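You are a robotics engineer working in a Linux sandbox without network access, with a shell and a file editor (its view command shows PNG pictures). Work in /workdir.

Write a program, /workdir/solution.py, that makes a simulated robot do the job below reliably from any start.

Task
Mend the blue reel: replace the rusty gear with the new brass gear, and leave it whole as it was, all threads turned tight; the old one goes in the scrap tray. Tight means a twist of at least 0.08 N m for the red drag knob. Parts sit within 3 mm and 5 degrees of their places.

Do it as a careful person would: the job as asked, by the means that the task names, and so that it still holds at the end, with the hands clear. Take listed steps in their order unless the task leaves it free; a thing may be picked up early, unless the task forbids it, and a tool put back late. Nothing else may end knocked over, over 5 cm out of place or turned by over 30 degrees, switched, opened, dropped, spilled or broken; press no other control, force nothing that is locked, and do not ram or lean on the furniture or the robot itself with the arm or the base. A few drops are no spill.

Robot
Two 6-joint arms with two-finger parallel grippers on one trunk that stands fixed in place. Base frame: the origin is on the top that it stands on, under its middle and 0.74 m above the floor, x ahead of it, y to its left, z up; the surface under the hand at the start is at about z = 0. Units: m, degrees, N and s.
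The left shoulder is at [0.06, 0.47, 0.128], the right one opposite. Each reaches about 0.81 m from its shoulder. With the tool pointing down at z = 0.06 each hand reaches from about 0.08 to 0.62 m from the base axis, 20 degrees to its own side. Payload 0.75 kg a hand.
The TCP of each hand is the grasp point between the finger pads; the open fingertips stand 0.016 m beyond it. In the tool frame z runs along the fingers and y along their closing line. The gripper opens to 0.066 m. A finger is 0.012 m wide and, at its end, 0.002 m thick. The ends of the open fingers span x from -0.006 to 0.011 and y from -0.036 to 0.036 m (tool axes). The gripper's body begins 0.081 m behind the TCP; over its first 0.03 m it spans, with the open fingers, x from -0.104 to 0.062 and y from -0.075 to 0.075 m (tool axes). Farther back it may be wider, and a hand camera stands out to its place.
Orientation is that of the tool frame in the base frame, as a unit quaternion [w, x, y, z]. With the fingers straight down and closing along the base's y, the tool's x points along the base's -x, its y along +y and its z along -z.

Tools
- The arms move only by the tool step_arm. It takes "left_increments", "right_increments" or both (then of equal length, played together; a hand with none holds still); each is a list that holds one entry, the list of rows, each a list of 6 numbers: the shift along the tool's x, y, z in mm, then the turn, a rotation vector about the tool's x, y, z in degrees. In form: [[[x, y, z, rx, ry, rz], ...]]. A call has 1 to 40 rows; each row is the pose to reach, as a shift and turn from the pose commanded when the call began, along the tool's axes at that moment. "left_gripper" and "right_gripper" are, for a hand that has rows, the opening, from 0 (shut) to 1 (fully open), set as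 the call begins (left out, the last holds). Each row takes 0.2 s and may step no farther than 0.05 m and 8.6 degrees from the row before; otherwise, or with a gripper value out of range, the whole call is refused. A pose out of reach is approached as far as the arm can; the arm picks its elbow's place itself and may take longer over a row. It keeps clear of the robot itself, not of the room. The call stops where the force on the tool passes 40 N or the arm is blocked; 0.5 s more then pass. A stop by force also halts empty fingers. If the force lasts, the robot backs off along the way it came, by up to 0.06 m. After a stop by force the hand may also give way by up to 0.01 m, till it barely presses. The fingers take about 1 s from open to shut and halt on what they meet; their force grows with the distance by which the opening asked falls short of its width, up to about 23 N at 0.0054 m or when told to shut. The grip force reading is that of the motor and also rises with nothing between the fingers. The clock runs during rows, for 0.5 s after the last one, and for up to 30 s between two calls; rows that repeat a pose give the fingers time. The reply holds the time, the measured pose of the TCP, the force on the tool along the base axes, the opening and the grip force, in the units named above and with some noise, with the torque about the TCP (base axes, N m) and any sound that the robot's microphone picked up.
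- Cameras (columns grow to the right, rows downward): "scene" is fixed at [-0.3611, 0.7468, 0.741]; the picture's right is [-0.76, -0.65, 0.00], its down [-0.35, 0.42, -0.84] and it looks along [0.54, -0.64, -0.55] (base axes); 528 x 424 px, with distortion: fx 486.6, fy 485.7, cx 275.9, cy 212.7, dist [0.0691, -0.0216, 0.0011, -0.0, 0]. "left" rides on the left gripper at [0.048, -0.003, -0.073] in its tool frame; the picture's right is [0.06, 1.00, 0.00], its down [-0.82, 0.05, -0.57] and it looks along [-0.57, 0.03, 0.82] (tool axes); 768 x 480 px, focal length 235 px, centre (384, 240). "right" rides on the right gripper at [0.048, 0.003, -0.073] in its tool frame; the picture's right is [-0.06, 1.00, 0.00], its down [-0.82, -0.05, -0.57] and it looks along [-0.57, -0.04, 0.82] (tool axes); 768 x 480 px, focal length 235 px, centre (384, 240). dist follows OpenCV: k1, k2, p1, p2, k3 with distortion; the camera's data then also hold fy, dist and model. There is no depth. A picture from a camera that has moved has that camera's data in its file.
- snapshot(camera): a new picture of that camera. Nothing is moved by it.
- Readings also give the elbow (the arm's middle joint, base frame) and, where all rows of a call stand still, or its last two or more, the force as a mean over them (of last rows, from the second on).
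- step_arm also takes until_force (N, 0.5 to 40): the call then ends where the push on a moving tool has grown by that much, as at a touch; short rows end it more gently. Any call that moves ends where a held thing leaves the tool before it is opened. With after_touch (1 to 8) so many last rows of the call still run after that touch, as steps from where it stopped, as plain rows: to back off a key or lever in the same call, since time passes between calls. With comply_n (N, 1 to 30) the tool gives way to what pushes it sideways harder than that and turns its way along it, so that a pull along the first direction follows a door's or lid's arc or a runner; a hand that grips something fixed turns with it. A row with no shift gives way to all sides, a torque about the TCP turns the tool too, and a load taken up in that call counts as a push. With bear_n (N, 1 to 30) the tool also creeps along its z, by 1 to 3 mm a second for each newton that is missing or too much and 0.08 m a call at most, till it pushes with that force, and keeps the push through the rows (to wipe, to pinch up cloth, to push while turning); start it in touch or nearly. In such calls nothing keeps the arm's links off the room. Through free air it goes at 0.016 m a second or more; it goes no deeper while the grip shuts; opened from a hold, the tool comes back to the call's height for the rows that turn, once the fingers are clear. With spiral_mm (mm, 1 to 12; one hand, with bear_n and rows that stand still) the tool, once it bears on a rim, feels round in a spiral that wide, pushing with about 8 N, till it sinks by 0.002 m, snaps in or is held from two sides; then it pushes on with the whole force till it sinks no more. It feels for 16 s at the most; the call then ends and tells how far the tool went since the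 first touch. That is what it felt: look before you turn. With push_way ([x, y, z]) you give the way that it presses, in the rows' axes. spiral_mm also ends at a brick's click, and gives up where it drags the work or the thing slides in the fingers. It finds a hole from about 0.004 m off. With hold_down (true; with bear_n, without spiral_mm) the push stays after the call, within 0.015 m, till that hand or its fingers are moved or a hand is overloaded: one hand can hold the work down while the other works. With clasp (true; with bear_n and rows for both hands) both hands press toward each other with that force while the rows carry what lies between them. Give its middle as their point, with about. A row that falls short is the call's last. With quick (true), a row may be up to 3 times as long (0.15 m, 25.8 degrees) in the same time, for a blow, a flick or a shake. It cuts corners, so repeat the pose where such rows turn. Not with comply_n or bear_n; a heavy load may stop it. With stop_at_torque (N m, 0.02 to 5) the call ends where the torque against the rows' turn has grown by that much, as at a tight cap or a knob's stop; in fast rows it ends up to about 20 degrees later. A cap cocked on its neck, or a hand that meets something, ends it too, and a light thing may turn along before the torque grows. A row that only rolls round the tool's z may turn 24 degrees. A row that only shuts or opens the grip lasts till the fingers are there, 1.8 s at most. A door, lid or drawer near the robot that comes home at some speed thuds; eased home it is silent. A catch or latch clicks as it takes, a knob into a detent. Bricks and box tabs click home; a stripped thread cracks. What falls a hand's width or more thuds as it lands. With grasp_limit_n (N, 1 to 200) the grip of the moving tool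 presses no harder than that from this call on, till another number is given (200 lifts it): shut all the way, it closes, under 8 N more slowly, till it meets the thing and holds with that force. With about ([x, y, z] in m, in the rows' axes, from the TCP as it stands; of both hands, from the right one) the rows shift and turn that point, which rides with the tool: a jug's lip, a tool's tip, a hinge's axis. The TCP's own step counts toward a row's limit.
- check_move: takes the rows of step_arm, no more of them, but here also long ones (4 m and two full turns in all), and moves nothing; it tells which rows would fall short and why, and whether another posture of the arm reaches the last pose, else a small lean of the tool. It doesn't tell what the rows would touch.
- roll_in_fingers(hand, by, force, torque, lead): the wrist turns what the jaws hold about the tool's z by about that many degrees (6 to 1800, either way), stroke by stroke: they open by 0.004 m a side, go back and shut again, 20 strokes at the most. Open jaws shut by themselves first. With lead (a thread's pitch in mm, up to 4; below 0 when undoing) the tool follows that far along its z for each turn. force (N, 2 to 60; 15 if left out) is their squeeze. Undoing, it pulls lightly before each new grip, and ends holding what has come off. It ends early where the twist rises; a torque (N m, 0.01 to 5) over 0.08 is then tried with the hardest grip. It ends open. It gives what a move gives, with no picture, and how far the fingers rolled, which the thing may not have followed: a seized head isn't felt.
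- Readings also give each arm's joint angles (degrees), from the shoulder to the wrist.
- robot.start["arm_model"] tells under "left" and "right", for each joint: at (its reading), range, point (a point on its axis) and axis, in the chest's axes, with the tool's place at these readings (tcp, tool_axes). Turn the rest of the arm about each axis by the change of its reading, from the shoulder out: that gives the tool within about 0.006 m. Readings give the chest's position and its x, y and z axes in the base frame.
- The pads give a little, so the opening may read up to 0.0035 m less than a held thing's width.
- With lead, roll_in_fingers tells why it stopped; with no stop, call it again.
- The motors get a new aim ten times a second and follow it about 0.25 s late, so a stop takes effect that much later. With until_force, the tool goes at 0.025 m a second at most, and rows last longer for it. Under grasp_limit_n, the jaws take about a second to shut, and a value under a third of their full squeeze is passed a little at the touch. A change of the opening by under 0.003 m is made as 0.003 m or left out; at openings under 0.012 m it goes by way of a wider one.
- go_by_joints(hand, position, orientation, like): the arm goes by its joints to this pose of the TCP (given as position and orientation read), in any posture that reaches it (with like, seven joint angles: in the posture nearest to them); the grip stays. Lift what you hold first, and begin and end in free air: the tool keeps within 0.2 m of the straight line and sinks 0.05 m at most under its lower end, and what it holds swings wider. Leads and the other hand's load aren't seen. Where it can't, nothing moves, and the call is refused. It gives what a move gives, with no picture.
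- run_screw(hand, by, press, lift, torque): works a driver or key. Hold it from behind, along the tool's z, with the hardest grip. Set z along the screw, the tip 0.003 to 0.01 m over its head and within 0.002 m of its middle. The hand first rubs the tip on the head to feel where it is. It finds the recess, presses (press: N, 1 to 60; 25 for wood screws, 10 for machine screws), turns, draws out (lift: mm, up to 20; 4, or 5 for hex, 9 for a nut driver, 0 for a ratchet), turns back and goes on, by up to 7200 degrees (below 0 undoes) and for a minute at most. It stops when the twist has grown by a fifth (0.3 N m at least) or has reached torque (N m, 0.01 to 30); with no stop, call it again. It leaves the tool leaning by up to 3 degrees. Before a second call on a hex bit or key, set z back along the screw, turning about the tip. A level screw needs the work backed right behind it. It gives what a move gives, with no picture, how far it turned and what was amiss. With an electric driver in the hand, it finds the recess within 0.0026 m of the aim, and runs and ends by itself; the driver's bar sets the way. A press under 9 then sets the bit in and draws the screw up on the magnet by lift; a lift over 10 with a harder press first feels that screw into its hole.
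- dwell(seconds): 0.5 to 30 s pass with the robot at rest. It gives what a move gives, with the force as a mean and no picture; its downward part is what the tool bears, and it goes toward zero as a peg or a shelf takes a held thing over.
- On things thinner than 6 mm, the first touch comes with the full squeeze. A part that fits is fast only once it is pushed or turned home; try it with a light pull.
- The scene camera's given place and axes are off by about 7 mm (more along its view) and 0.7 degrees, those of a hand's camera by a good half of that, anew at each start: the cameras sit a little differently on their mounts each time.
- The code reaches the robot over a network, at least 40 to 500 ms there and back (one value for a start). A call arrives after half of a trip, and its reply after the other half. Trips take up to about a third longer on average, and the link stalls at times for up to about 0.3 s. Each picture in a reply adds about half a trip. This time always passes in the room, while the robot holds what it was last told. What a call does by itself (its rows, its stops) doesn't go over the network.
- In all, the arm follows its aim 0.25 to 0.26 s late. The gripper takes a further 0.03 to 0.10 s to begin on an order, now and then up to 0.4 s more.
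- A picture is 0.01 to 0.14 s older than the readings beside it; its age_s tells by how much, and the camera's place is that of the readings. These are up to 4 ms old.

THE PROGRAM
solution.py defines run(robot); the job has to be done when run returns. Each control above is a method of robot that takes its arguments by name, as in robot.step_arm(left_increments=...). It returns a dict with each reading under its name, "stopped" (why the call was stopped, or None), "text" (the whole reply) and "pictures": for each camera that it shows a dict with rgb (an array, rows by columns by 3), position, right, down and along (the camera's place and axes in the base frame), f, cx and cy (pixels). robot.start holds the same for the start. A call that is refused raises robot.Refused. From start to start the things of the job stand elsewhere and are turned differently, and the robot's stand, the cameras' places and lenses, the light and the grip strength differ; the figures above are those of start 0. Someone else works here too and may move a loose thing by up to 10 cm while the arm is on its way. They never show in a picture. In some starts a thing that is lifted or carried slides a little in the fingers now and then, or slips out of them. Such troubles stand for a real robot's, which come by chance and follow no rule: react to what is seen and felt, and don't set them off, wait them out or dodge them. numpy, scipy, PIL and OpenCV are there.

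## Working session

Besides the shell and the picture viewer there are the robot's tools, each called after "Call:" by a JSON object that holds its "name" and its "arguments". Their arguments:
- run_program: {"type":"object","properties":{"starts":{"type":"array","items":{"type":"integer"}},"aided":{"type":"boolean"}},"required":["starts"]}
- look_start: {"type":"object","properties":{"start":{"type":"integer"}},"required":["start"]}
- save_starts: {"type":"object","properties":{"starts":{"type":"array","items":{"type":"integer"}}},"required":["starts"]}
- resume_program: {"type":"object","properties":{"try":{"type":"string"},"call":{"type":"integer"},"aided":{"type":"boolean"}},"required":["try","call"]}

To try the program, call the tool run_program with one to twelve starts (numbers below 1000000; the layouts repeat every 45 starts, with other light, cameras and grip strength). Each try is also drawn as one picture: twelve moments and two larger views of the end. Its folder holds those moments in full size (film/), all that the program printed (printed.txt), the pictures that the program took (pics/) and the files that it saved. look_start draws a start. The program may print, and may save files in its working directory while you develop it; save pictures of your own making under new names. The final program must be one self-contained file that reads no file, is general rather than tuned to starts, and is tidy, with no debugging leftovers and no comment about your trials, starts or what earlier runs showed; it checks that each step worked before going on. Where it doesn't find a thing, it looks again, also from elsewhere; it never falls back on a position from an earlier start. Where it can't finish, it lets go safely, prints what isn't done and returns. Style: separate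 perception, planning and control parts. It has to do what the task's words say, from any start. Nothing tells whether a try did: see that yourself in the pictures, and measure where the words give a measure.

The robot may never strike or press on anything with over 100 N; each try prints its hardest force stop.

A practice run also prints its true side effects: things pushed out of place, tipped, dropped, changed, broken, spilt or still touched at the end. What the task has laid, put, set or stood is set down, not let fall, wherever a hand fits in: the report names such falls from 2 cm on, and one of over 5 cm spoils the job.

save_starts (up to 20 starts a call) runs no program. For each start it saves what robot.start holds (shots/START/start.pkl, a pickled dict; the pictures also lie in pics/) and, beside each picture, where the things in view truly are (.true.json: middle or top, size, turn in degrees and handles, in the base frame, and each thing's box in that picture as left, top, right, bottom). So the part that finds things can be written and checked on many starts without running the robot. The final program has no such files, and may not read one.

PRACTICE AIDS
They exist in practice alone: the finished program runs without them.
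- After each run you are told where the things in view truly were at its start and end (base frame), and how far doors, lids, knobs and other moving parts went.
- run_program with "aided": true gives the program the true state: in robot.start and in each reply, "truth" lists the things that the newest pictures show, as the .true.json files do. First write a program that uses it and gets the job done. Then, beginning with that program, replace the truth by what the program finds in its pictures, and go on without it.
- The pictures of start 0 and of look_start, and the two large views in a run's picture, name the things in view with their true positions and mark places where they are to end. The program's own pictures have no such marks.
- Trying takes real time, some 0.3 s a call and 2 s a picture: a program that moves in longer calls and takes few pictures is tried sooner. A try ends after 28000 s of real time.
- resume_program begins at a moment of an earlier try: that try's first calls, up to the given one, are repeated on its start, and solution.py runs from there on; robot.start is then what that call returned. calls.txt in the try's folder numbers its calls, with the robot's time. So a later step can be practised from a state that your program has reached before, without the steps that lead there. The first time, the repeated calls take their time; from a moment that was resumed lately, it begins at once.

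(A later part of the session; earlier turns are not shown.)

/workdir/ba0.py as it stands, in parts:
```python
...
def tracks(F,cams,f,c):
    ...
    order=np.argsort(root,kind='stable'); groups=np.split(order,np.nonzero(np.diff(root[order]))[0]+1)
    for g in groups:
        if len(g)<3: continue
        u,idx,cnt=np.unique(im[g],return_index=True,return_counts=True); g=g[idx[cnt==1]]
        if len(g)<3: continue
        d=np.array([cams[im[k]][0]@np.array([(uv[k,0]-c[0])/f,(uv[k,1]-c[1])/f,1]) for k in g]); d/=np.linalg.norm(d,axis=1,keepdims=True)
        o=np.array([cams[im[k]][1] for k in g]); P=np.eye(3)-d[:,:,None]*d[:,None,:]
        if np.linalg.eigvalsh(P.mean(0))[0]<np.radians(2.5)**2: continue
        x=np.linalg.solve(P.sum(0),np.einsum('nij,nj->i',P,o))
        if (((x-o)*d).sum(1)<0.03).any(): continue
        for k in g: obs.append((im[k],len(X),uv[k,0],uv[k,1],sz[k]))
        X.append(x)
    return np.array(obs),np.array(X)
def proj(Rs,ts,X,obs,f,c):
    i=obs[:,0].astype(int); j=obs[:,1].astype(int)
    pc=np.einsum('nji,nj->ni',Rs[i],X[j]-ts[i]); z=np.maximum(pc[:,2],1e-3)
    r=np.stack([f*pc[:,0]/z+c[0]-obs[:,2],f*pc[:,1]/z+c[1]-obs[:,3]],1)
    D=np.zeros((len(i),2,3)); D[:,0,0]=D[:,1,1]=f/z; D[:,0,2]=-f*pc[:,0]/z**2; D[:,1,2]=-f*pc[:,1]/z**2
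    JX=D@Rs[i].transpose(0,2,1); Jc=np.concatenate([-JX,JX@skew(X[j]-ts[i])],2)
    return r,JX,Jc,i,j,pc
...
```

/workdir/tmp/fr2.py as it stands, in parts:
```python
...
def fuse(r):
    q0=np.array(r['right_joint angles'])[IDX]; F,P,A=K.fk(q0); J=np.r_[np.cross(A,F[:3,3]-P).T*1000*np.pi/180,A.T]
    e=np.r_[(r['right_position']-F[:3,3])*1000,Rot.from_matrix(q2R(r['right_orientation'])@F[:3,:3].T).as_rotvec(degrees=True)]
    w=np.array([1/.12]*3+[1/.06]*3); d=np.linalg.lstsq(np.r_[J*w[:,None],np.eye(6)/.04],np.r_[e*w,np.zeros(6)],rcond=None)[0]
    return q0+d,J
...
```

View /workdir/tmp/a.png

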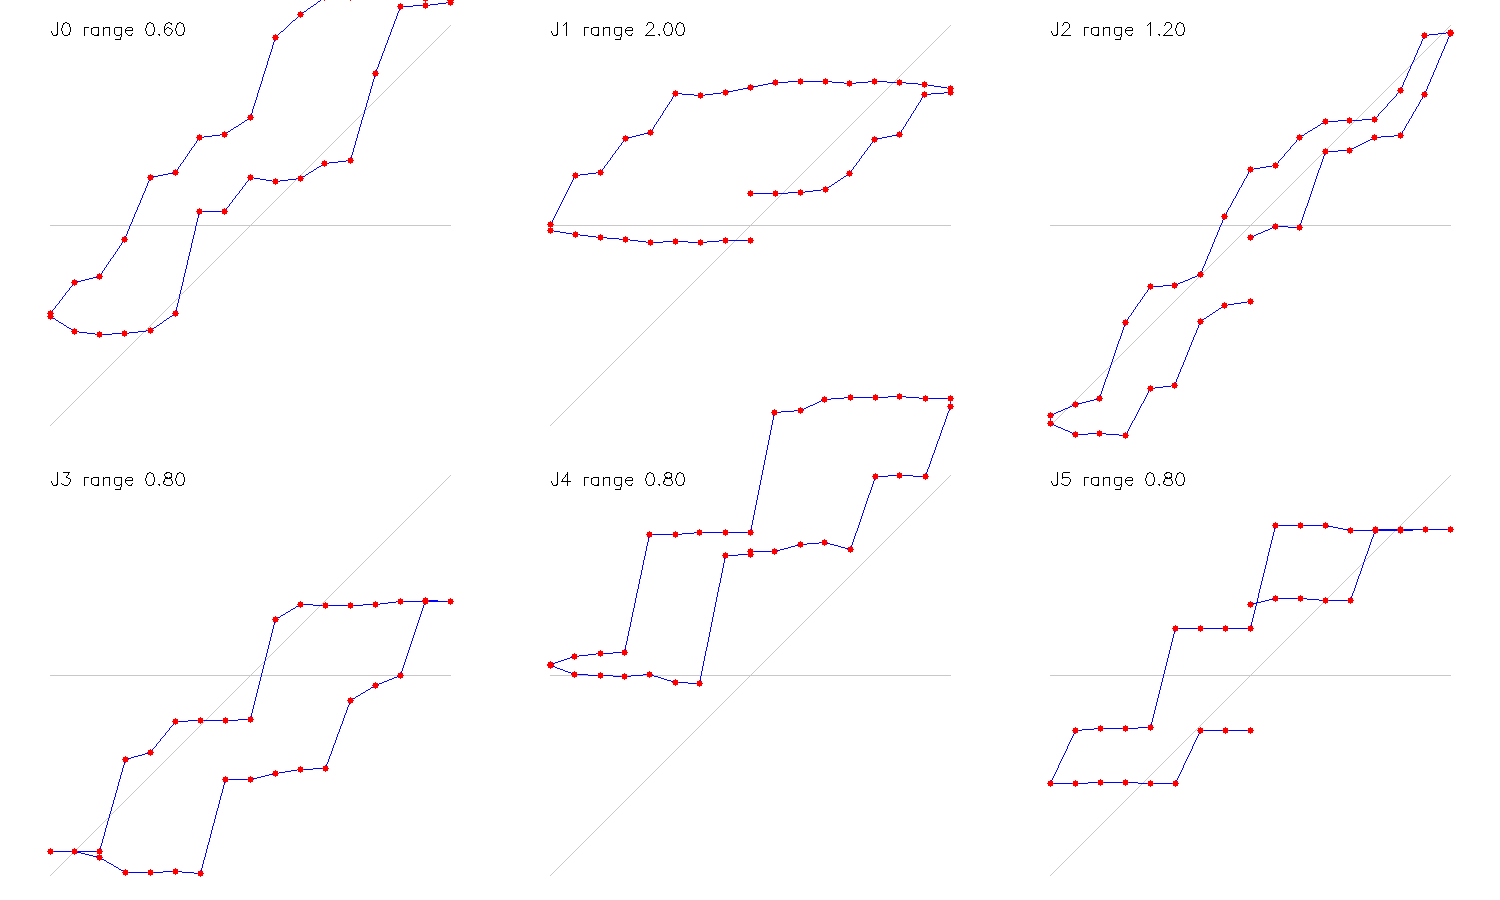

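```bash
mkdir -p /workdir/src; cd /workdir/src; cat > a_geometry.py <<'E'
"""Replace the rusty gear of the fishing reel with the brass one.

Lengths are in metres and angles in degrees unless a name says otherwise.
Poses are 4 x 4 matrices in the base frame.
"""
from dataclasses import dataclass

import cv2
import numpy as np
import scipy.sparse as sparse
from scipy.ndimage import map_coordinates
from scipy.optimize import least_squares
from scipy.spatial.transform import Rotation

# =============================================================================
# Geometry
# =============================================================================

MM = 0.001
UP = np.array([0.0, 0.0, 1.0])
inv = np.linalg.inv


class Trouble(Exception):
    """A step could not be done."""


def unit(v):
    return v / np.linalg.norm(v, axis=-1, keepdims=True)


def turn(axis, angle):
    return Rotation.from_euler(axis, angle, degrees=True).as_matrix()


def nearest_rotation(matrix):
    u, _, v = np.linalg.svd(matrix)
    return u @ v


def make_pose(rotation, position):
    pose = np.eye(4)
    pose[:3, :3], pose[:3, 3] = rotation, position
    return pose


def pose_of(step):
    """The pose for a shift in mm and a rotation vector in degrees."""
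    return make_pose(Rotation.from_rotvec(step[3:], degrees=True).as_matrix(), np.asarray(step[:3]) * MM)


def step_of(pose):
    """The shift in mm and the rotation vector in degrees of a pose."""
    return np.r_[pose[:3, 3] / MM, Rotation.from_matrix(pose[:3, :3]).as_rotvec(degrees=True)]


def difference(to, start):
    """Shift (mm) and turn (degrees) from one pose to another, along the base axes."""
    return step_of(make_pose(to[:3, :3] @ start[:3, :3].T, to[:3, 3] - start[:3, 3]))


def displaced(pose, step):
    """The pose moved by a shift (mm) and a turn (degrees) along the base axes."""
    change = pose_of(step)
    return make_pose(change[:3, :3] @ pose[:3, :3], pose[:3, 3] + change[:3, 3])


def raised(pose, height):
    return make_pose(pose[:3, :3], pose[:3, 3] + height * UP)


def apply(pose, points):
    return np.asarray(points) @ pose[:3, :3].T + pose[:3, 3]


def pointing_down(position, heading, pitch=0.0, roll=0.0):
    """A tool pose with the fingers down and the hand's camera facing the heading."""
    rotation = turn('z', heading) @ turn('y', pitch) @ turn('x', roll) @ np.diag([-1.0, 1.0, -1.0])
    return make_pose(rotation, position)


def heading_of(pose):
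    return np.degrees(np.arctan2(-pose[1, 0], -pose[0, 0]))


def cross_matrices(v):
    zero = np.zeros(len(v))
    return np.stack([zero, -v[:, 2], v[:, 1], v[:, 2], zero, -v[:, 0], -v[:, 1], v[:, 0], zero], 1).reshape(-1, 3, 3)


class Chain:
    """The kinematics of one arm's six moving joints."""

    def __init__(self, start, side):
        model = start['arm_model'][side]
        chest = make_pose(nearest_rotation(np.array(start['chest axes']).T), start['chest position'])
        self.moving = [j for j, (low, high) in enumerate(model['range']) if high > low]
        self.home = np.array(model['at'])[self.moving]
        self.limits = np.array(model['range'])[self.moving]
        self.points = apply(chest, np.array(model['point'])[self.moving])
        self.axes = unit(np.array(model['axis'])[self.moving]) @ chest[:3, :3].T
        self.tool = chest @ make_pose(nearest_rotation(np.array(model['tool_axes']).T), model['tcp'])
        self.shoulder = self.points[1]

    def pose_and_jacobian(self, joints):
        """The tool's pose, and its shift (mm) and turn (degrees) per degree of each joint."""
        frame, points, axes = np.eye(4), [], []
        for point, axis, angle in zip(self.points, self.axes, np.radians(joints - self.home)):
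            points.append(apply(frame, point))
            axes.append(frame[:3, :3] @ axis)
            rotation = cv2.Rodrigues(axis * angle)[0]
            frame = frame @ make_pose(rotation, point - rotation @ point)
        pose = frame @ self.tool
        shifts = np.radians(np.cross(axes, pose[:3, 3] - np.array(points))) / MM
        return pose, np.r_[shifts.T, np.array(axes).T]

    def pose(self, joints):
        return self.pose_and_jacobian(joints)[0]

    def solve(self, pose, guess):
        """The joint angles near the guess that reach the pose, or None."""
        joints = np.array(guess, float)
        for _ in range(40):
            now, jacobian = self.pose_and_jacobian(joints)
            miss = difference(pose, now)
            if np.abs(miss).max() < 0.002:
                inside = (joints > self.limits[:, 0]) & (joints < self.limits[:, 1])
                return joints if inside.all() else None
            change = np.linalg.lstsq(jacobian, miss, rcond=1e-6)[0]
            joints += change * min(1.0, 15 / np.abs(change).max())
        return None

    def refine(self, joints, pose):
        """Joint angles that agree best with the rounded angles and the pose of one reading."""
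        now, jacobian = self.pose_and_jacobian(joints)
        weights = 1 / np.array([0.12] * 3 + [0.06] * 3)
        matrix = np.r_[jacobian * weights[:, None], np.eye(6) / 0.04]
        return joints + np.linalg.lstsq(matrix, np.r_[difference(pose, now) * weights, np.zeros(6)], rcond=None)[0]


E
cat > b_views.py <<'E'
# =============================================================================
# Perception: cameras and the calibration of an arm from its own pictures
# =============================================================================

class ArmModel:
    """How an arm and its camera truly stand, given what the motors read."""

    OFFSET_SPREAD = np.array([0.01, 1.5, 1.5, 1.5, 1.5, 0.01])
    MOUNT_SPREAD = np.array([5.0, 5.0, 5.0, 2.0, 2.0, 2.0])

    def __init__(self, chain):
        self.chain = chain
        self.errors = np.zeros(12)      # six joint offsets, then the camera's slip on its mount

    def tool(self, joints):
        return self.chain.pose(joints + self.errors[:6])

    def joints_for(self, pose, guess):
        joints = self.chain.solve(pose, guess + self.errors[:6])
        return None if joints is None else joints - self.errors[:6]

    def camera(self, joints, read_camera, errors=None):
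        errors = self.errors if errors is None else errors
        correction = self.chain.pose(joints + errors[:6]) @ inv(self.chain.pose(joints))
        return correction @ read_camera @ pose_of(errors[6:])


class View:
    """One picture with the pose of its camera."""

    def __init__(self, picture, joints=None, gap=None):
        self.rgb = picture['rgb']
        axes = np.stack([picture['right'], picture['down'], picture['along']], 1)
        self.read_pose = make_pose(nearest_rotation(axes), picture['position'])
        self.pose = self.read_pose
        self.joints, self.gap = joints, gap
        self.tool = None
        self.focal = np.array([picture['f'], picture.get('fy', picture['f'])])
        self.centre = np.array([picture['cx'], picture['cy']]) - 0.5
        self.distortion = np.array(picture.get('dist', np.zeros(5)), float)

    def correct(self, model):
        self.pose = model.camera(self.joints, self.read_pose)
        self.tool = model.tool(self.joints)
        return self

    @property
    def position(self):
        return self.pose[:3, 3]

    def project(self, points):
        local = (np.asarray(points) - self.position) @ self.pose[:3, :3]
        flat = local[..., :2] / np.maximum(local[..., 2:], 1e-4)
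        if self.distortion.any():
            square = np.minimum((flat ** 2).sum(-1, keepdims=True), 1.5)
            flat = flat * (1 + self.distortion[0] * square + self.distortion[1] * square ** 2)
        return flat * self.focal + self.centre

    def rays(self, pixels):
        bent = (np.asarray(pixels, float) - self.centre) / self.focal
        flat = bent
        for _ in range(4 if self.distortion.any() else 0):
            square = (flat ** 2).sum(-1, keepdims=True)
            flat = bent / (1 + self.distortion[0] * square + self.distortion[1] * square ** 2)
        return unit(np.concatenate([flat, np.ones(flat.shape[:-1] + (1,))], -1) @ self.pose[:3, :3].T)

    def on_level(self, pixels, height):
        """Where the rays through the pixels meet the level plane at this height."""
        rays = self.rays(pixels)
        return self.position + rays * (height - self.position[2]) / np.minimum(rays[..., 2:], -1e-3)

    def contains(self, pixels, margin=2):
        rows, columns = self.rgb.shape[:2]
        return ((pixels >= margin) & (pixels <= np.array([columns, rows]) - 1 - margin)).all(-1)


def meeting_point(origins, rays):
    """The point nearest to all rays, and the angle in degrees by which the rays spread."""
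    across = np.eye(3) - rays[:, :, None] * rays[:, None, :]
    spread = np.degrees(np.sqrt(max(np.linalg.eigvalsh(across.mean(0))[0], 0)))
    return np.linalg.solve(across.sum(0) + 1e-9 * np.eye(3), np.einsum('nij,nj->i', across, origins)), spread


def finger_shadow(views):
    """The pixels that stay dark in all views: the hand's own open fingers."""
    greys = np.stack([cv2.GaussianBlur(cv2.cvtColor(v.rgb, cv2.COLOR_RGB2GRAY), (0, 0), 1) for v in views])
    brightest = np.percentile(greys, 90, axis=0)
    return brightest < 0.45 * np.median(brightest[:len(brightest) // 3])


def find_features(view, hidden):
    grey = cv2.cvtColor(view.rgb, cv2.COLOR_RGB2GRAY)
    grey = cv2.convertScaleAbs(grey, alpha=float(np.clip(235 / np.percentile(grey, 98), 1, 3)))
    sift = cv2.SIFT_create(nfeatures=1500, contrastThreshold=0.012, enable_precise_upscale=True)
    keys, marks = sift.detectAndCompute(grey, (~hidden).astype(np.uint8))
    if marks is None:
        return np.zeros((0, 2)), np.zeros(0), np.zeros((0, 128), np.float32)
    marks = np.sqrt(marks / (marks.sum(1, keepdims=True) + 1e-9))
    return np.array([k.pt for k in keys]), np.array([k.size for k in keys]), marks


def match_features(first, second, features_1, features_2, slack):
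    """Pairs of like features whose rays meet within the slack (pixels)."""
    if min(len(features_1[0]), len(features_2[0])) < 2:
        return []
    rays_1, rays_2 = first.rays(features_1[0]), second.rays(features_2[0])
    baseline = unit(second.position - first.position + 1e-9)
    off_plane = np.abs(unit(np.cross(baseline, rays_1)) @ rays_2.T) * first.focal[0]
    diverging = (rays_2 @ baseline)[None] > (rays_1 @ baseline)[:, None] + slack / first.focal[0]
    likeness = np.where((off_plane < slack) & ~diverging, features_1[2] @ features_2[2].T, 0)
    best = likeness.argmax(1)
    runner_up, winner = np.sqrt(np.maximum(2 - 2 * np.partition(likeness, -2, axis=1)[:, -2:], 0)).T
    good = (winner < 0.75 * runner_up) & (winner < 0.45) & (likeness.argmax(0)[best] == np.arange(len(best)))
    return list(zip(np.nonzero(good)[0], best[good]))


def link_features(views, features, slack):
    """Points seen in three or more views, and the sightings (view, point, column, row, size)."""
    first = np.cumsum([0] + [len(f[0]) for f in features])
    links = [(first[i] + a, first[j] + b) for i in range(len(views)) for j in range(i)
             for a, b in match_features(views[i], views[j], features[i], features[j], slack)]
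    links = np.array(links, int).reshape(-1, 2)
    graph = sparse.coo_matrix((np.ones(len(links)), links.T), shape=(first[-1], first[-1]))
    labels = sparse.csgraph.connected_components(graph, directed=False)[1]
    seen_in = np.repeat(np.arange(len(views)), np.diff(first))
    pixels, sizes = (np.concatenate([f[k] for f in features]) for k in (0, 1))
    rays = np.concatenate([v.rays(f[0]) for v, f in zip(views, features)])
    origins = np.array([v.position for v in views])[seen_in]
    points, sightings = [], []
    for label in np.nonzero(np.bincount(labels) >= 3)[0]:
        track = np.nonzero(labels == label)[0]
        track = track[np.bincount(seen_in[track])[seen_in[track]] == 1]
        if len(track) < 3:
            continue
        point, spread = meeting_point(origins[track], rays[track])
        if spread > 1.5 and (((point - origins[track]) * rays[track]).sum(1) > 0.04).all():
            sightings += [(seen_in[k], len(points), *pixels[k], sizes[k]) for k in track]
            points.append(point)
    return np.array(points).reshape(-1, 3), np.array(sightings).reshape(-1, 5)


def block_matrix(blocks, columns, count):
    """A sparse matrix with one block in each block row."""
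    return sparse.bsr_matrix((blocks, columns, np.arange(len(blocks) + 1)),
                             shape=(len(blocks) * blocks.shape[1], count * blocks.shape[2])).tocsr()


def adjust_bundle(model, views, points, sightings, tolerance):
    """Fit the arm's errors and the points to the sightings; returns the points and the errors' spread."""
    view_of, point_of = sightings[:, 0].astype(int), sightings[:, 1].astype(int)
    sharpness = 1 / (0.3 * np.maximum(sightings[:, 4] / 3, 1))
    focal, centre = views[0].focal, views[0].centre
    spread = np.r_[model.OFFSET_SPREAD, model.MOUNT_SPREAD, np.tile([0.15] * 3 + [0.02] * 3, len(views))]
    unknowns = np.r_[model.errors, np.zeros(6 * len(views))]
    slopes = np.array([[difference(model.camera(v.joints, v.read_pose, model.errors + nudge),
                                   model.camera(v.joints, v.read_pose)) * 100 for nudge in np.eye(12) / 100]
                       for v in views]).transpose(0, 2, 1).reshape(-1, 12)
    to_poses = sparse.hstack([sparse.csr_matrix(slopes), sparse.identity(6 * len(views))]).tocsr()
    for round_ in range(16):
        poses = np.array([displaced(model.camera(v.joints, v.read_pose, unknowns[:12]), jitter)
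                          for v, jitter in zip(views, unknowns[12:].reshape(-1, 6))])[view_of]
        arm = points[point_of] - poses[:, :3, 3]
        local = np.einsum('nji,nj->ni', poses[:, :3, :3], arm)
        depth = np.maximum(local[:, 2:], 0.01)
        miss = local[:, :2] / depth * focal + centre - sightings[:, 2:4]
        scale = max(0.5, tolerance * 0.65 ** round_)
        weight = sharpness / np.sqrt(1 + (miss ** 2).sum(1) / scale ** 2)
        slope = np.concatenate([np.broadcast_to(np.eye(2), (len(arm), 2, 2)), (-local[:, :2] / depth)[..., None]], 2)
        by_point = (slope * (focal * weight[:, None] / depth)[..., None]) @ poses[:, :3, :3].transpose(0, 2, 1)
        by_pose = np.concatenate([-by_point * MM, np.radians(by_point @ cross_matrices(arm))], 2)
        a = block_matrix(by_pose, view_of, len(views)) @ to_poses
        b = block_matrix(by_point, point_of, len(points))
        residual = (miss * weight[:, None]).ravel()
        firmness = np.zeros((len(points), 3, 3))
        np.add.at(firmness, point_of, by_point.transpose(0, 2, 1) @ by_point)
        firmness += np.eye(3) * (100 + 1e-6 * np.trace(firmness, axis1=1, axis2=2))[:, None, None]
        looseness = block_matrix(inv(firmness), np.arange(len(points)), len(points))
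        coupling, pull = a.T @ b, b.T @ residual
        normal = (a.T @ a - coupling @ looseness @ coupling.T).toarray() + np.diag(spread ** -2)
        change = -np.linalg.solve(normal, a.T @ residual - coupling @ (looseness @ pull) + unknowns / spread ** 2)
        unknowns += change
        points = points - (looseness @ (pull + coupling.T @ change)).reshape(-1, 3)
    model.errors = unknowns[:12]
    sure = np.bincount(point_of, np.linalg.norm(miss, axis=1) < 0.8, len(points)) >= 3
    return points[sure], np.sqrt(np.diag(inv(normal)))[:12]


def calibrate(model, views):
    """Learn the arm's errors from overlapping views; returns the points seen and the errors' spread."""
    hidden = cv2.dilate(finger_shadow(views).astype(np.uint8), np.ones((9, 9), np.uint8)) > 0
    features = [find_features(view, hidden) for view in views]
    for slack in (20, 2):
        points, sightings = link_features([v.correct(model) for v in views], features, slack)
        if len(points) < 20:
            return points, np.r_[model.OFFSET_SPREAD, model.MOUNT_SPREAD]
        points, spread = adjust_bundle(model, views, points, sightings, slack)
    for view in views:
        view.correct(model)
    return points, spread


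E
cd ..; cat > dev.py <<'E'
import pickle,sys,glob,time
for f in sorted(glob.glob('/workdir/src/[a-y]_*.py')): exec(compile(open(f).read(),f,'exec'))
np.set_printoptions(precision=4,suppress=True,linewidth=200)
def oldviews(run):
    d=pickle.load(open(run+'/log.pkl','rb')); ch=Chain(d['start'],'right'); M=ArmModel(ch)
    return M,[View(l['pic'],np.array(l['read']['right_joint angles'])[ch.moving]) for l in d['log']]
E
cat > tmp/t1.py <<'E'
exec(open('/workdir/dev.py').read())
for run in ['runs/006_start0','runs/006_start6']:
  for sel in [range(36),[0,1,3,10,12,15,16,17,18,21,27,34],[0,2,3,11,13,16,18,23,28,33]]:
    M,V=oldviews(run); V=[V[i] for i in sel]; t=time.time(); P,s=calibrate(M,V)
    T=P[(abs(P[:,2])<0.012)&(P[:,0]>-.05)&(P[:,0]<.35)&(abs(P[:,1])<.4)]
    r=least_squares(lambda x:(T[:,2]-x[0]-x[1]*(T[:,0]-.2)-x[2]*(T[:,1]+.15))*1000,[0,0,0],loss='cauchy',f_scale=.5)
    print(len(P),M.errors.round(2),s.round(2),round(time.time()-t,1),'table',len(T),r.x[0]*1000,np.degrees(r.x[1:]),np.median(abs(r.fun)))
    if len(sel)==36: pickle.dump(M.errors,open(run+'/err.pkl','wb'))
E
python3 tmp/t1.py
```

```text
778 [-0.    0.    0.22  0.49 -0.72 -0.   -3.04  3.33  2.49 -0.25  0.55 -0.61] [0.01 0.05 0.04 0.02 0.04 0.01 0.09 0.2  0.26 0.02 0.02 0.02] 26.9 table 118 3.703219026154216 [ 1.0997 -0.8498] 0.6858035526044244
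264 [-0.    0.44  0.24  0.52 -0.85 -0.   -2.64  3.6   2.06 -0.23  0.48 -0.6 ] [0.01 0.12 0.08 0.04 0.07 0.01 0.18 0.26 0.33 0.04 0.03 0.04] 3.9 table 34 2.3398823314982033 [ 0.8107 -0.5985] 1.0421140539251208
189 [-0.    0.19  0.22  0.63 -0.67 -0.   -2.78  3.78  3.02 -0.16  0.48 -0.64] [0.01 0.11 0.08 0.03 0.07 0.01 0.14 0.38 0.53 0.04 0.03 0.04] 2.9 table 24 2.705182944100014 [-1.24   -0.7064] 0.6407942302839693
908 [-0.    0.64 -0.48  0.76  0.    0.   -1.68  2.69  3.53  0.13 -0.95  1.04] [0.01 0.05 0.04 0.02 0.04 0.01 0.1  0.21 0.27 0.02 0.02 0.02] 17.8 table 292 0.5055607843486057 [-0.4682 -0.2013] 2.007948882844352
395 [-0.    0.72 -0.5   0.77  0.03  0.   -1.81  2.59  3.83  0.16 -0.94  1.01] [0.01 0.12 0.09 0.04 0.08 0.01 0.2  0.29 0.36 0.04 0.03 0.04] 3.1 table 153 -0.25087085095657874 [-0.1868 -0.2767] 1.7448935625352042
267 [ 0.    0.9  -0.51  0.78  0.02  0.   -1.57  2.65  3.97  0.17 -0.96  1.08] [0.01 0.13 0.08 0.03 0.07 0.01 0.16 0.41 0.57 0.04 0.03 0.04] 2.1 table 92 1.9552529868763244 [-0.7159 -0.8641] 0.9208851297738856
```

```bash
cd /workdir; cat > tmp/t2.py <<'E'
exec(open('/workdir/dev.py').read())
from scipy.optimize import minimize
out=[]
for run in ['runs/006_start0','runs/006_start6']:
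    M,V=oldviews(run); M.errors=pickle.load(open(run+'/err.pkl','rb')); [v.correct(M) for v in V]
    hid=cv2.dilate(finger_shadow(V).astype(np.uint8),np.ones((9,9),np.uint8))>0
    G=[]
    for v in V:
        g=np.log(v.rgb.astype(np.float32).mean(2)+5); f=v.rgb.astype(np.float32); f=cv2.GaussianBlur(f,(0,0),1.5)
        wood=(f[...,0]>1.15*f[...,1])&(f[...,0]<1.8*f[...,1])&(f[...,1]>1.15*f[...,2])&(f[...,1]<1.9*f[...,2])&~hid
        wood=cv2.erode(wood.astype(np.uint8),np.ones((13,13),np.uint8))
        G.append(((cv2.GaussianBlur(g,(0,0),.8)-cv2.GaussianBlur(g,(0,0),3)),wood))
    for cx,cy in [(.27,-.15),(.27,-.3),(.27,0),(.0,-.2),(.12,.08),(.35,.15),(.05,-.32)]:
        X,Y=np.meshgrid(np.arange(-.04,.04,.001)+cx,np.arange(-.04,.04,.001)+cy); sc=[]; zs=np.arange(-.012,.0121,.0005)
        for z in zs:
            P=np.stack([X,Y,X*0+z],-1); S=0;S2=0;N=0
            for v,(g,w) in zip(V,G):
                px=v.project(P).astype(np.float32); m=cv2.remap(w,px,None,cv2.INTER_NEAREST); a=cv2.remap(g,px,None,cv2.INTER_LINEAR)*m
                S=S+a;S2=S2+a*a;N=N+m.astype(int)
            sc.append((S*S-S2).sum()/((N-1).clip(0)*S2).sum())
        print(cx,cy,'z',zs[np.argmax(sc)]*1000,round(max(sc),2),round(min(sc),2))
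    # red knob
    O=[];D=[]
    for v in V[:22]:
        f=v.rgb.astype(float); m=((f[...,0]>2.2*f[...,1])&(f[...,0]>80)).astype(np.uint8)
        n,l,st,c=cv2.connectedComponentsWithStats(m); p=v.project([.155,-.05,.167]); k=1+np.argmin(np.linalg.norm(c[1:]-p,axis=1)+1000*(st[1:,4]<200))
        if np.linalg.norm(c[k]-p)<30: O.append(v.position); D.append(v.rays(c[k]))
    print(meeting_point(np.array(O),np.array(D)))
E
python3 tmp/t2.py
```

```text
0.27 -0.15 z 1.0408340855860843e-14 0.52 0.27
0.27 -0.3 z 1.0408340855860843e-14 0.59 0.14
0.27 0 z 1.0408340855860843e-14 0.6 0.18
0.0 -0.2 z 0.5000000000000109 0.6 0.03
0.12 0.08 z -1.499999999999991 0.65 0.51
0.35 0.15 z -0.49999999999999 0.74 0.41
0.05 -0.32 z 0.5000000000000109 0.46 -0.0
(array([ 0.1551, -0.0488,  0.1619]), np.float64(10.601928743925258))
0.27 -0.15 z -0.49999999999999 0.76 0.37
0.27 -0.3 z -0.49999999999999 0.77 0.13
0.27 0 z 1.0408340855860843e-14 0.74 0.2
0.0 -0.2 z 1.5000000000000118 0.78 -0.01
0.12 0.08 z 1.0408340855860843e-14 0.88 0.69
0.35 0.15 z -1.499999999999991 0.88 0.43
0.05 -0.32 z -9.999999999999998 0.48 0.14
(array([ 0.1553, -0.0488,  0.1631]), np.float64(10.957690523216975))
```

```bash
cd /workdir/src; cat > e_hand.py <<'E'
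# =============================================================================
# Control: one arm with its gripper and camera
# =============================================================================

class Hand:
    """Moves an arm to true poses, making up for the friction of its joints."""

    DRAG = np.array([0.1, 0.9, 0.35, 0.15, 0.2, 0.15])      # how far a moving joint trails its aim
    FULL_GAP = 0.066

    def __init__(self, robot, side):
        self.robot, self.side = robot, side
        self.chain = Chain(robot.start, side)
        self.model = ArmModel(self.chain)
        self.note(robot.start)
        self.aim = self.chain.pose(self.joints)     # the pose last commanded, in the motors' terms
        self.bias = np.zeros(6)                     # where each joint rests from its aim, friction aside

    def note(self, reply):
        w, x, y, z = reply[self.side + '_orientation']
        read = make_pose(Rotation.from_quat([x, y, z, w]).as_matrix(), reply[self.side + '_position'])
        self.joints = self.chain.refine(np.array(reply[self.side + '_joint angles'])[self.chain.moving], read)
        self.gap = reply[self.side + '_finger_gap']
        self.force = np.array(reply[self.side + '_force'])
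        self.reply = reply

    @property
    def pose(self):
        return self.model.tool(self.joints)

    @property
    def position(self):
        return self.pose[:3, 3]

    def bearing(self, point):
        """The heading at which the wrist stands straight over this point."""
        offset = np.asarray(point)[:2] - self.chain.shoulder[:2]
        return np.degrees(np.arctan2(offset[1], offset[0]))

    def look(self):
        picture = self.robot.snapshot(camera=self.side)['pictures'][self.side]
        return View(picture, self.joints, self.gap).correct(self.model)

    def send(self, aims, gap=None, **options):
        """Play the aims as the rows of one call; returns why it stopped, or None."""
        arguments = {self.side + '_increments': [[step_of(inv(self.aim) @ aim).tolist() for aim in aims]]}
        if gap is not None:
            arguments[self.side + '_gripper'] = float(np.clip(gap / self.FULL_GAP, 0, 1))
        reply = self.robot.step_arm(**arguments, **options)
        self.note(reply)
        self.aim = self.chain.pose(self.joints) if reply['stopped'] else aims[-1]
        return reply['stopped']

    def joints_for(self, pose, guess=None):
        joints = self.model.joints_for(pose, self.joints if guess is None else guess)
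        if joints is None:
            raise Trouble(f'the {self.side} arm cannot reach {pose[:3, 3].round(3)}')
        return joints

    def line(self, start, end, pace, guess):
        """Joint angles along a straight line that starts and ends gently; pace is the mean way a row."""
        step = difference(end, start)
        count = int(np.ceil(max(np.linalg.norm(step[:3]) * MM / pace, np.linalg.norm(step[3:]) / 4.5, 1)))
        path = []
        for part in np.arange(1, count + 1) / count:
            eased = part - 0.5 * np.sin(2 * np.pi * part) / (2 * np.pi)
            path.append(self.joints_for(displaced(start, step * eased), path[-1] if path else guess))
        return path

    def play(self, path, **options):
        """Follow joint angles, leading each moving joint by its drag, and learn from where it ends."""
        path = np.array(path)
        steps = np.diff(np.r_[[self.joints], path], axis=0)
        way = np.clip(steps / 0.1, -1, 1)
        for row in range(1, len(way)):
            going_on = (steps[row] * way[row - 1] >= 0) & (np.abs(way[row - 1]) > np.abs(way[row]))
            way[row] = np.where(going_on, way[row - 1], way[row])
        targets = path - self.bias + way * self.DRAG
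        for first in range(0, len(path), 30):
            stopped = self.send([self.chain.pose(t) for t in targets[first:first + 30]], **options)
            if stopped:
                return stopped
        return None

    def move(self, *poses, pace=0.025, **options):
        """Go through the poses in straight lines; returns why it stopped, or None."""
        path, start = [], self.pose
        for pose in poses:
            path += self.line(start, pose, pace, path[-1] if path else self.joints)
            start = pose
        stopped = self.play(path, **options)
        if not stopped:
            self.bias += np.clip(self.joints - path[-1], -1, 1) * 0.7
        return stopped

    def set_gap(self, gap, **options):
        self.send([self.aim], gap=gap, **options)


E
cd ..; cat >> dev.py <<'E'
class Rec:
    """development recorder"""
    def __init__(s): s.f=open('log.txt','w'); s.views=[]; s.t0=time.time()
    def __call__(s,*a): print(f'[{time.time()-s.t0:.0f}]',*a,file=s.f,flush=True)
    def mv(s,H,*poses,**kw):
        st=H.move(*poses,**kw); s('move',poses[-1][:3,3],'err',difference(H.pose,poses[-1]).round(2),'bias',H.bias.round(2),'F',H.force,'gap',H.gap,st,H.reply['clock']); return st
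    def look(s,H,tag=''):
        v=H.look(); s.views.append((tag,{k:x for k,x in v.__dict__.items()})); return v
    def truth(s,H,names=('gear','spool','knob','bearing','cradle')):
        for t in H.reply.get('truth') or []:
            if any(n in t['name'] for n in names): s('   ',t)
    def save(s,**kw): pickle.dump(dict(views=s.views,**kw),open('views.pkl','wb'))
def loadviews(run):
    d=pickle.load(open(run+'/views.pkl','rb')); out=[]
    for tag,x in d['views']:
        v=View.__new__(View); v.__dict__.update(x); v.tag=tag; out.append(v)
    return out
def circ(c,r,z,n=90):
    a=np.linspace(0,2*np.pi,n+1); return np.c_[c[0]+r*np.cos(a),c[1]+r*np.sin(a),z+0*a]
def crop(v,centre,half,size=600,curves=(),rot=True,gain=1.0):
    c=v.project(centre) if len(centre)==3 else np.array(centre); s=size/(2*half); sg=-1 if rot else 1
    A=np.array([[sg*s,0,size/2-sg*s*c[0]],[0,sg*s,size/2-sg*s*c[1]]]); im=cv2.warpAffine(cv2.convertScaleAbs(v.rgb,alpha=gain),A,(size,size),flags=cv2.INTER_CUBIC)
    for k,P in enumerate(curves):
        p=(v.project(P) if P.shape[1]==3 else P)@A[:,:2].T+A[:,2]
        for q in p: cv2.circle(im,tuple(int(x) for x in (q*16).round()),14,[(0,255,255),(255,0,255),(0,255,0),(255,255,255),(0,100,255)][k%5],-1,cv2.LINE_AA,4)
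    return im
def sheet(ims,cols,name='tmp/a.png'):
    ims=list(ims)
    while len(ims)%cols: ims.append(ims[0]*0)
    cv2.imwrite('/workdir/'+name,np.vstack([np.hstack(ims[i:i+cols]) for i in range(0,len(ims),cols)])[...,::-1])
E
cat > solution.py <<'E'
exec(open('/workdir/dev.py').read())
def run(robot):
    R=Rec(); H=Hand(robot,'right'); H.model.errors=pickle.load(open('/workdir/runs/006_start0/err.pkl','rb'))
    c=np.array([.1551,-.0495]); b=H.bearing(c)
    def P(z,dx=0,dy=0,dh=0,p=0): return pointing_down([c[0]+dx,c[1]+dy,z],b+dh,p)
    try:
        R.mv(H,P(.28,.03,-.1)); 
        R.mv(H,P(.17,-.012,-.065,0,-45)); R.look(H,'side')
        R.mv(H,P(.2,-.005,-.03,0,-25)); R.look(H,'side')
        R.mv(H,P(.23)); R.mv(H,P(.2)); R.look(H,'top')
        R.mv(H,P(.1775),pace=.008); R.look(H,'at')
        H.set_gap(0); R('gap',H.gap,H.reply['right_finger_force'],difference(H.pose,P(.1775))); R.look(H,'shut')
        for k in range(3):
            r=robot.roll_in_fingers(hand='right',by=-720,force=20,lead=-1.0); H.note(r); R(r['text'][-420:].replace('\n',' | '),r['stopped'],r['clock'],difference(H.pose,P(.1775)),H.gap); R.look(H,'roll'); R.truth(H)
            if H.gap<.04: break
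    finally: R.save()
E
```

```text
(no output)
```

Call:
{"name": "run_program", "arguments": {"starts": [0], "aided": true}}

```text
start 0: the program ran to its end; ended at 195 s after 18 calls; force stops 0; side effects: surf spool is still touched; picture: runs/008_start0/film.png
truly, at the start (base frame, m): brass gear middle [0.072, 0.263, 0.01], turned 79.0 degrees; gold spool middle [0.155, -0.05, 0.133], turned -90.0 degrees; red drag knob middle [0.155, -0.05, 0.169], turned -90.0 degrees; surf scrap top [0.137, -0.219, 0.004], turned -108.0 degrees; leaflet middle [0.417, -0.247, 0.133], turned -88.0 degrees; blue reel middle [0.169, -0.029, 0.091], turned -90.0 degrees; scrap tray middle [0.137, -0.219, 0.011], turned -108.0 degrees; reel cradle middle [0.155, -0.05, 0.02], turned -90.0 degrees
truly, at the end (base frame, m): brass gear middle [0.072, 0.263, 0.01], turned 79.0 degrees; gold spool middle [0.154, -0.049, 0.133], turned -88.0 degrees; red drag knob middle [0.155, -0.049, 0.169], turned 59.0 degrees; surf scrap top [0.137, -0.219, 0.004], turned -108.0 degrees; blue reel middle [0.168, -0.029, 0.091], turned -90.0 degrees; reel cradle middle [0.155, -0.05, 0.02], turned -90.0 degrees; scrap tray middle [0.137, -0.219, 0.011], turned -108.0 degrees; service mat middle [0.126, 0.213, 0.002], turned -88.0 degrees; leaflet middle [0.417, -0.247, 0.133], turned -88.0 degrees
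```

```bash
cd /workdir; r=$(ls -d runs/* | tail -1); cat $r/log.txt | cut -c1-700; python3 -c "
exec(open('/workdir/dev.py').read())
V=loadviews('$r'); sheet([crop(v,[.155,-.05,.15],110,520) for v in V],3)"
```

```text
[5] move [ 0.1851 -0.1495  0.28  ] err [ 0.52 -0.38 -2.01 -0.41 -0.14 -0.3 ] bias [ 0.04  0.09  0.17 -0.19 -0.03  0.22] F [2.8 3.2 6.5] gap 0.066 None 4.3
[9] move [ 0.1431 -0.1145  0.17  ] err [ 0.78 -0.84  0.29 -0.36 -0.26 -0.19] bias [ 0.1   0.04  0.06 -0.89  0.33  0.92] F [ 5.2 12.4  2.1] gap 0.066 None 7.2
[13] move [ 0.1501 -0.0795  0.2   ] err [-1.31  0.24 -1.8   0.12  0.09  0.42] bias [ 0.14  0.04  0.32 -0.67  0.01  0.59] F [ -0.6 -11.5  -5.1] gap 0.066 None 9.4
[18] move [ 0.1551 -0.0495  0.23  ] err [-0.17  1.17 -2.32  0.08  0.08  0.57] bias [ 0.15  0.15  0.48 -0.61 -0.3   0.21] F [ -2.8 -17.2  -7.5] gap 0.066 None 11.8
[20] move [ 0.1551 -0.0495  0.2   ] err [-0.28  0.74  0.84 -0.4   0.18  0.15] bias [ 0.17  0.46 -0.08 -0.55  0.25  0.12] F [ 3.7 15.1  5.3] gap 0.066 None 12.9
[24] move [ 0.1551 -0.0495  0.1775] err [-0.39  0.49 -0.43 -0.07  0.12 -0.18] bias [ 0.18  0.56 -0.17 -0.48  0.31  0.25] F [ 3.3 15.3  4.1] gap 0.066 None 14.7
[29] gap 0.0362 22.9 [-0.0531  0.2277 -2.3584  0.19    0.0785 -0.2213]
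[183] 007, 0.803, 0.596, 0.011] | right_force: [2.2, 7.3, 3.8] | right_mean force: [1.56, 5.43, 3.49] | right_ft_torque: [-0.4, -0.04, 0.02] | right_finger_gap: 0.0658 | right_finger_force: 0.0 | right_joint angles: [77.8, 14.0, 0.0, 82.5, -1.4, 82.9, -175.3] | right_elbow: [0.0879, -0.3431, 0.4049] | chest position: [0.0001, -0.0002, 0.1281] | chest axes: [[1.0, 0.0, 0.0], [0.0, 1.0, 0.0], [0.0, 0.0, 1.0]] | fingers rolled: -153.0 | strokes: 5 None 92.6 [ -0.4286   0.9441  -7.8991  -1.6408  -1.2696 175.8514] 0.0658
[185]     {'name': 'brass gear', 'centre': [0.072, 0.263, 0.01], 'size': [0.024, 0.024, 0.011], 'yaw': 79.0, 'tilt': 0, 'foot_top_z': [0.004, 0.015]}
[185]     {'name': 'gold spool', 'centre': [0.155, -0.05, 0.133], 'size': [0.057, 0.057, 0.052], 'yaw': -89.0, 'tilt': 0, 'foot_top_z': [0.107, 0.159]}
[185]     {'name': 'red drag knob', 'centre': [0.155, -0.05, 0.169], 'size': [0.038, 0.038, 0.019], 'yaw': 59.0, 'tilt': 0, 'foot_top_z': [0.16, 0.179]}
[185]     {'name': 'reel cradle', 'centre': [0.155, -0.05, 0.02], 'size': [0.15, 0.13, 0.04], 'yaw': -90.0, 'tilt': 0, 'foot_top_z': [0.0, 0.04]}
[285] .801, 0.599, 0.017] | right_force: [0.8, 1.8, 6.5] | right_ft_torque: [0.09, 0.2, -0.02] | right_finger_gap: 0.0558 | right_finger_force: 17.9 | right_joint angles: [78.2, 14.0, 0.0, 83.0, -2.3, 82.4, -175.2] | right_elbow: [0.0868, -0.3431, 0.4051] | chest position: [0.0001, -0.0002, 0.1281] | chest axes: [[1.0, 0.0, 0.0], [0.0, 1.0, 0.0], [0.0, 0.0, 1.0]] | fingers rolled: -3.0 | strokes: 3 | stopped: the arm has no room for the strokes the arm has no room for the strokes 143.5 [ -0.6036   0.7237  -9.9206  -2.9591  -1.1791 176.2645] 0.0558
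[288]     {'name': 'brass gear', 'centre': [0.072, 0.263, 0.01], 'size': [0.024, 0.024, 0.011], 'yaw': 79.0, 'tilt': 0, 'foot_top_z': [0.004, 0.015]}
[288]     {'name': 'gold spool', 'centre': [0.155, -0.049, 0.133], 'size': [0.057, 0.057, 0.052], 'yaw': -89.0, 'tilt': 1, 'foot_top_z': [0.107, 0.159]}
[288]     {'name': 'red drag knob', 'centre': [0.155, -0.05, 0.169], 'size': [0.038, 0.038, 0.019], 'yaw': 59.0, 'tilt': 0, 'foot_top_z': [0.16, 0.179]}
[288]     {'name': 'reel cradle', 'centre': [0.155, -0.05, 0.02], 'size': [0.15, 0.13, 0.04], 'yaw': -90.0, 'tilt': 0, 'foot_top_z': [0.0, 0.04]}
[396] 797, 0.603, 0.02] | right_force: [3.6, 13.1, 12.6] | right_ft_torque: [-0.4, 0.26, -0.06] | right_finger_gap: 0.056 | right_finger_force: 18.3 | right_joint angles: [78.6, 13.9, 0.0, 83.0, -3.0, 82.5, -175.3] | right_elbow: [0.0859, -0.3431, 0.4049] | chest position: [0.0001, -0.0002, 0.1281] | chest axes: [[1.0, 0.0, 0.0], [0.0, 1.0, 0.0], [0.0, 0.0, 1.0]] | fingers rolled: -3.0 | strokes: 3 | stopped: the arm has no room for the strokes the arm has no room for the strokes 194.7 [ -1.1655   0.3169  -9.5235  -4.0049  -0.8805 176.8445] 0.056
[400]     {'name': 'brass gear', 'centre': [0.072, 0.263, 0.01], 'size': [0.024, 0.024, 0.011], 'yaw': 79.0, 'tilt': 0, 'foot_top_z': [0.004, 0.015]}
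[400]     {'name': 'gold spool', 'centre': [0.154, -0.049, 0.133], 'size': [0.057, 0.057, 0.052], 'yaw': -88.0, 'tilt': 1, 'foot_top_z': [0.107, 0.159]}
[400]     {'name': 'red drag knob', 'centre': [0.155, -0.049, 0.169], 'size': [0.038, 0.038, 0.019], 'yaw': 59.0, 'tilt': 0, 'foot_top_z': [0.16, 0.179]}
[400]     {'name': 'reel cradle', 'centre': [0.155, -0.05, 0.02], 'size': [0.15, 0.13, 0.04], 'yaw': -90.0, 'tilt': 0, 'foot_top_z': [0.0, 0.04]}
```

View /workdir/tmp/a.png

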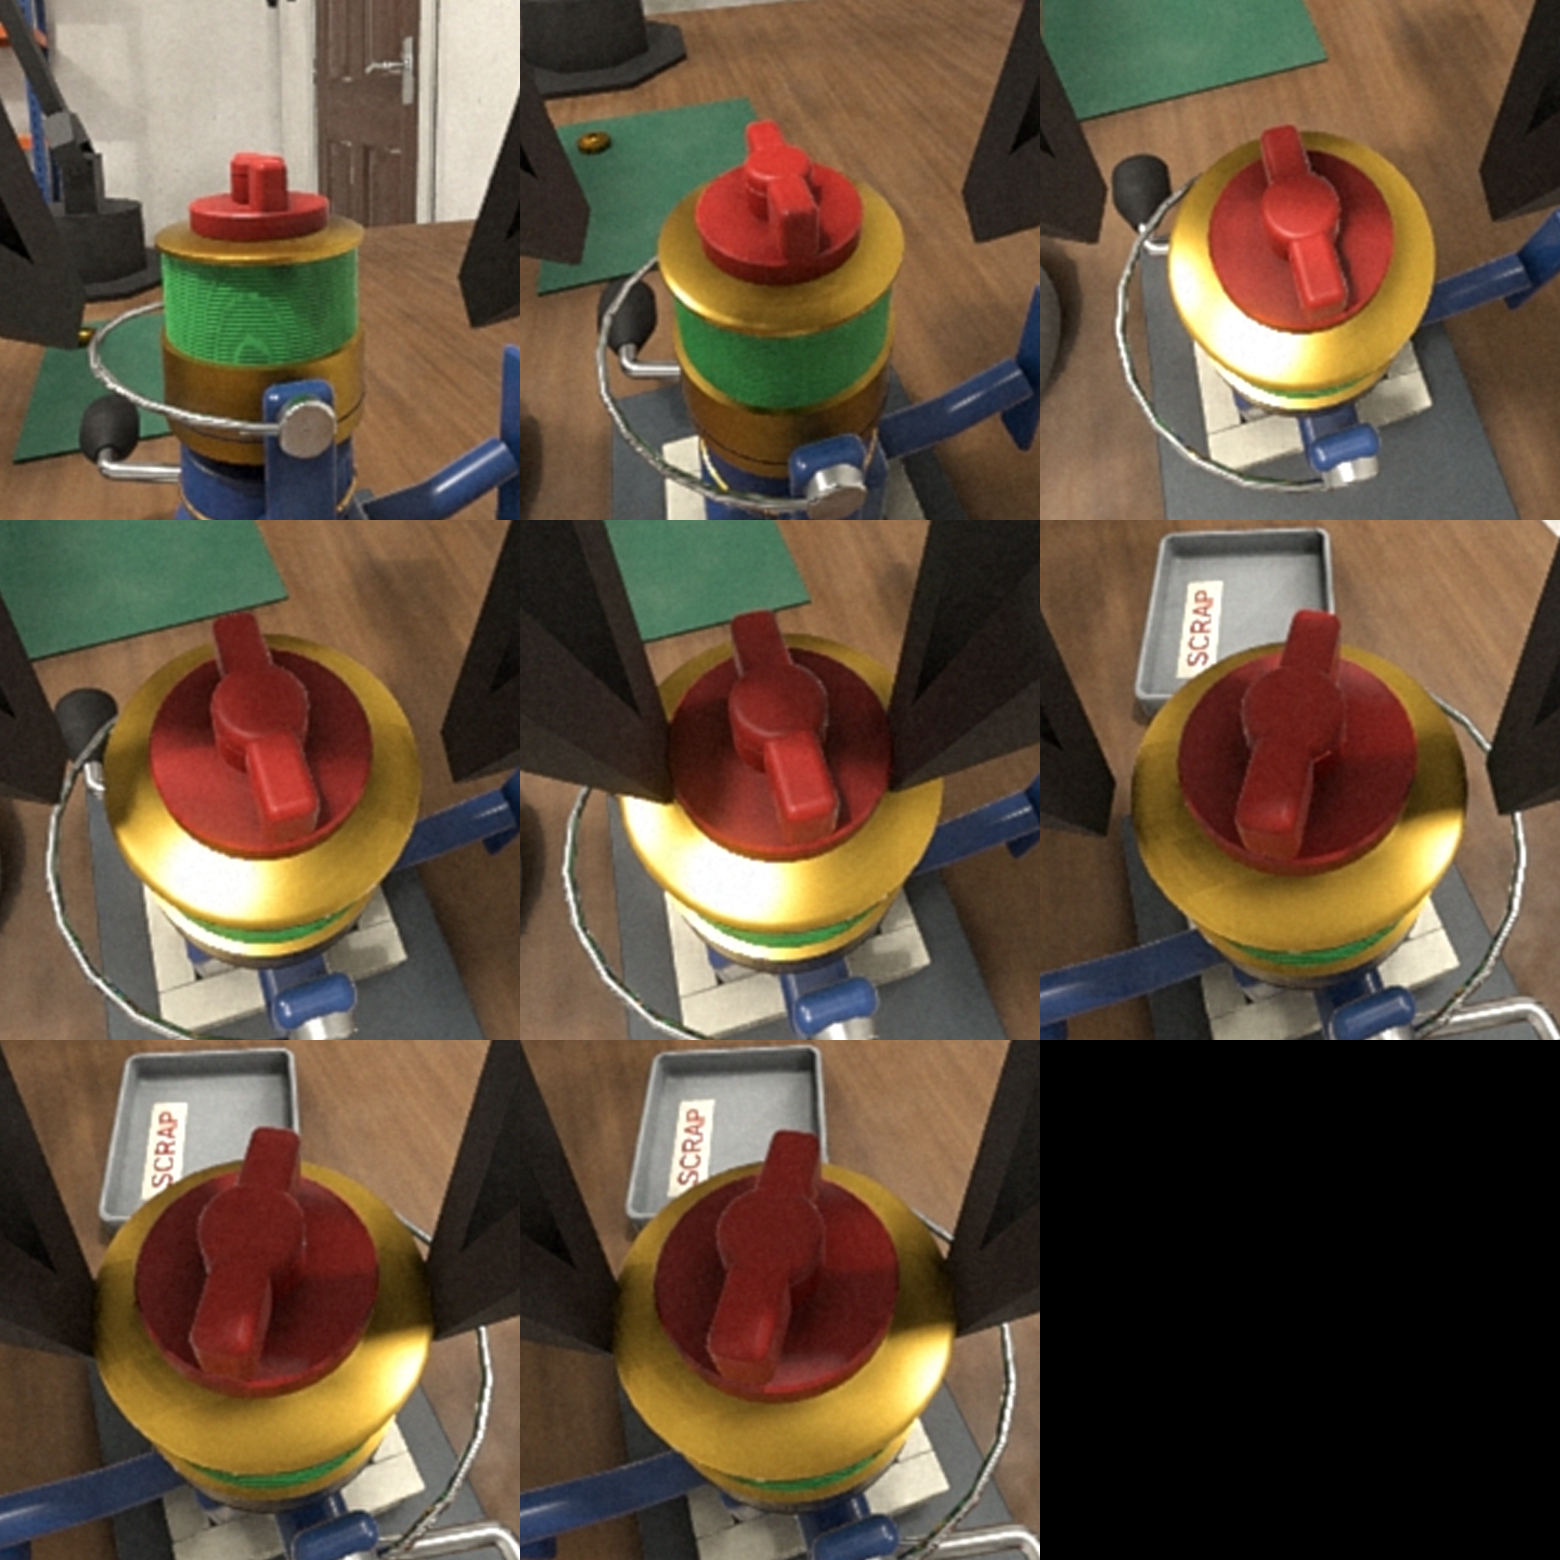

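```bash
cd /workdir; python3 - <<'E'
s=open('src/e_hand.py').read()
s=s.replace('''    def set_gap(self, gap, **options):
        self.send([self.aim], gap=gap, **options)
''','''    def resting_aim(self):
        """The aim at which no joint is pulled either way."""
        return self.chain.pose(self.joints - self.bias)

    def set_gap(self, gap, **options):
        rows = 1 + int(abs(gap - self.gap) / 0.02) if gap else 4
        self.send([self.resting_aim()] * rows, gap=gap, **options)

    def roll(self, angle, wait=0, step=23.5, **options):
        """Turn the wrist alone, clockwise as seen from above, after so many rows of waiting."""
        count = int(np.ceil(abs(angle) / step))
        angles = np.r_[np.zeros(wait), np.linspace(0, angle, count + 1)[1:]]
        return self.send([self.aim @ pose_of([0, 0, 0, 0, 0, a]) for a in angles], **options)
''')
open('src/e_hand.py','w').write(s)
E
cat > solution.py <<'E'
exec(open('/workdir/dev.py').read())
def run(robot):
    R=Rec(); H=Hand(robot,'right'); H.model.errors=pickle.load(open('/workdir/runs/006_start0/err.pkl','rb'))
    c=np.array([.1551,-.0495]); b=H.bearing(c)
    def P(z,dx=0,dy=0,dh=0,p=0): return pointing_down([c[0]+dx,c[1]+dy,z],b+dh,p)
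    try:
        R.mv(H,P(.28,.03,-.1),P(.23)); R.mv(H,P(.2,dh=-130))
        R.mv(H,P(.1775,dh=-130),pace=.008); H.set_gap(.046); R.look(H,'at')
        for k in range(8):
            st=H.roll(-180,wait=3,gap=0); R('undo',k,st,H.gap,H.reply['right_finger_force'],H.position,H.force,H.reply['right_ft_torque'],H.reply['clock'],H.reply.get('sound')); 
            v=R.look(H,'roll'); R([ (t['name'],t['centre'],t['yaw'],t['tilt'],t['foot_top_z']) for t in robot.snapshot(camera='right')['truth'] if 'knob' in t['name'] or 'spool' in t['name']] if k%2 else '')
            if k==7: break
            st=H.roll(180,wait=2,gap=.046); R('back',k,st,H.gap,H.position,H.reply['clock'])
        R(H.reply['text'])
    finally: R.save()
E
```

```text
(no output)
```

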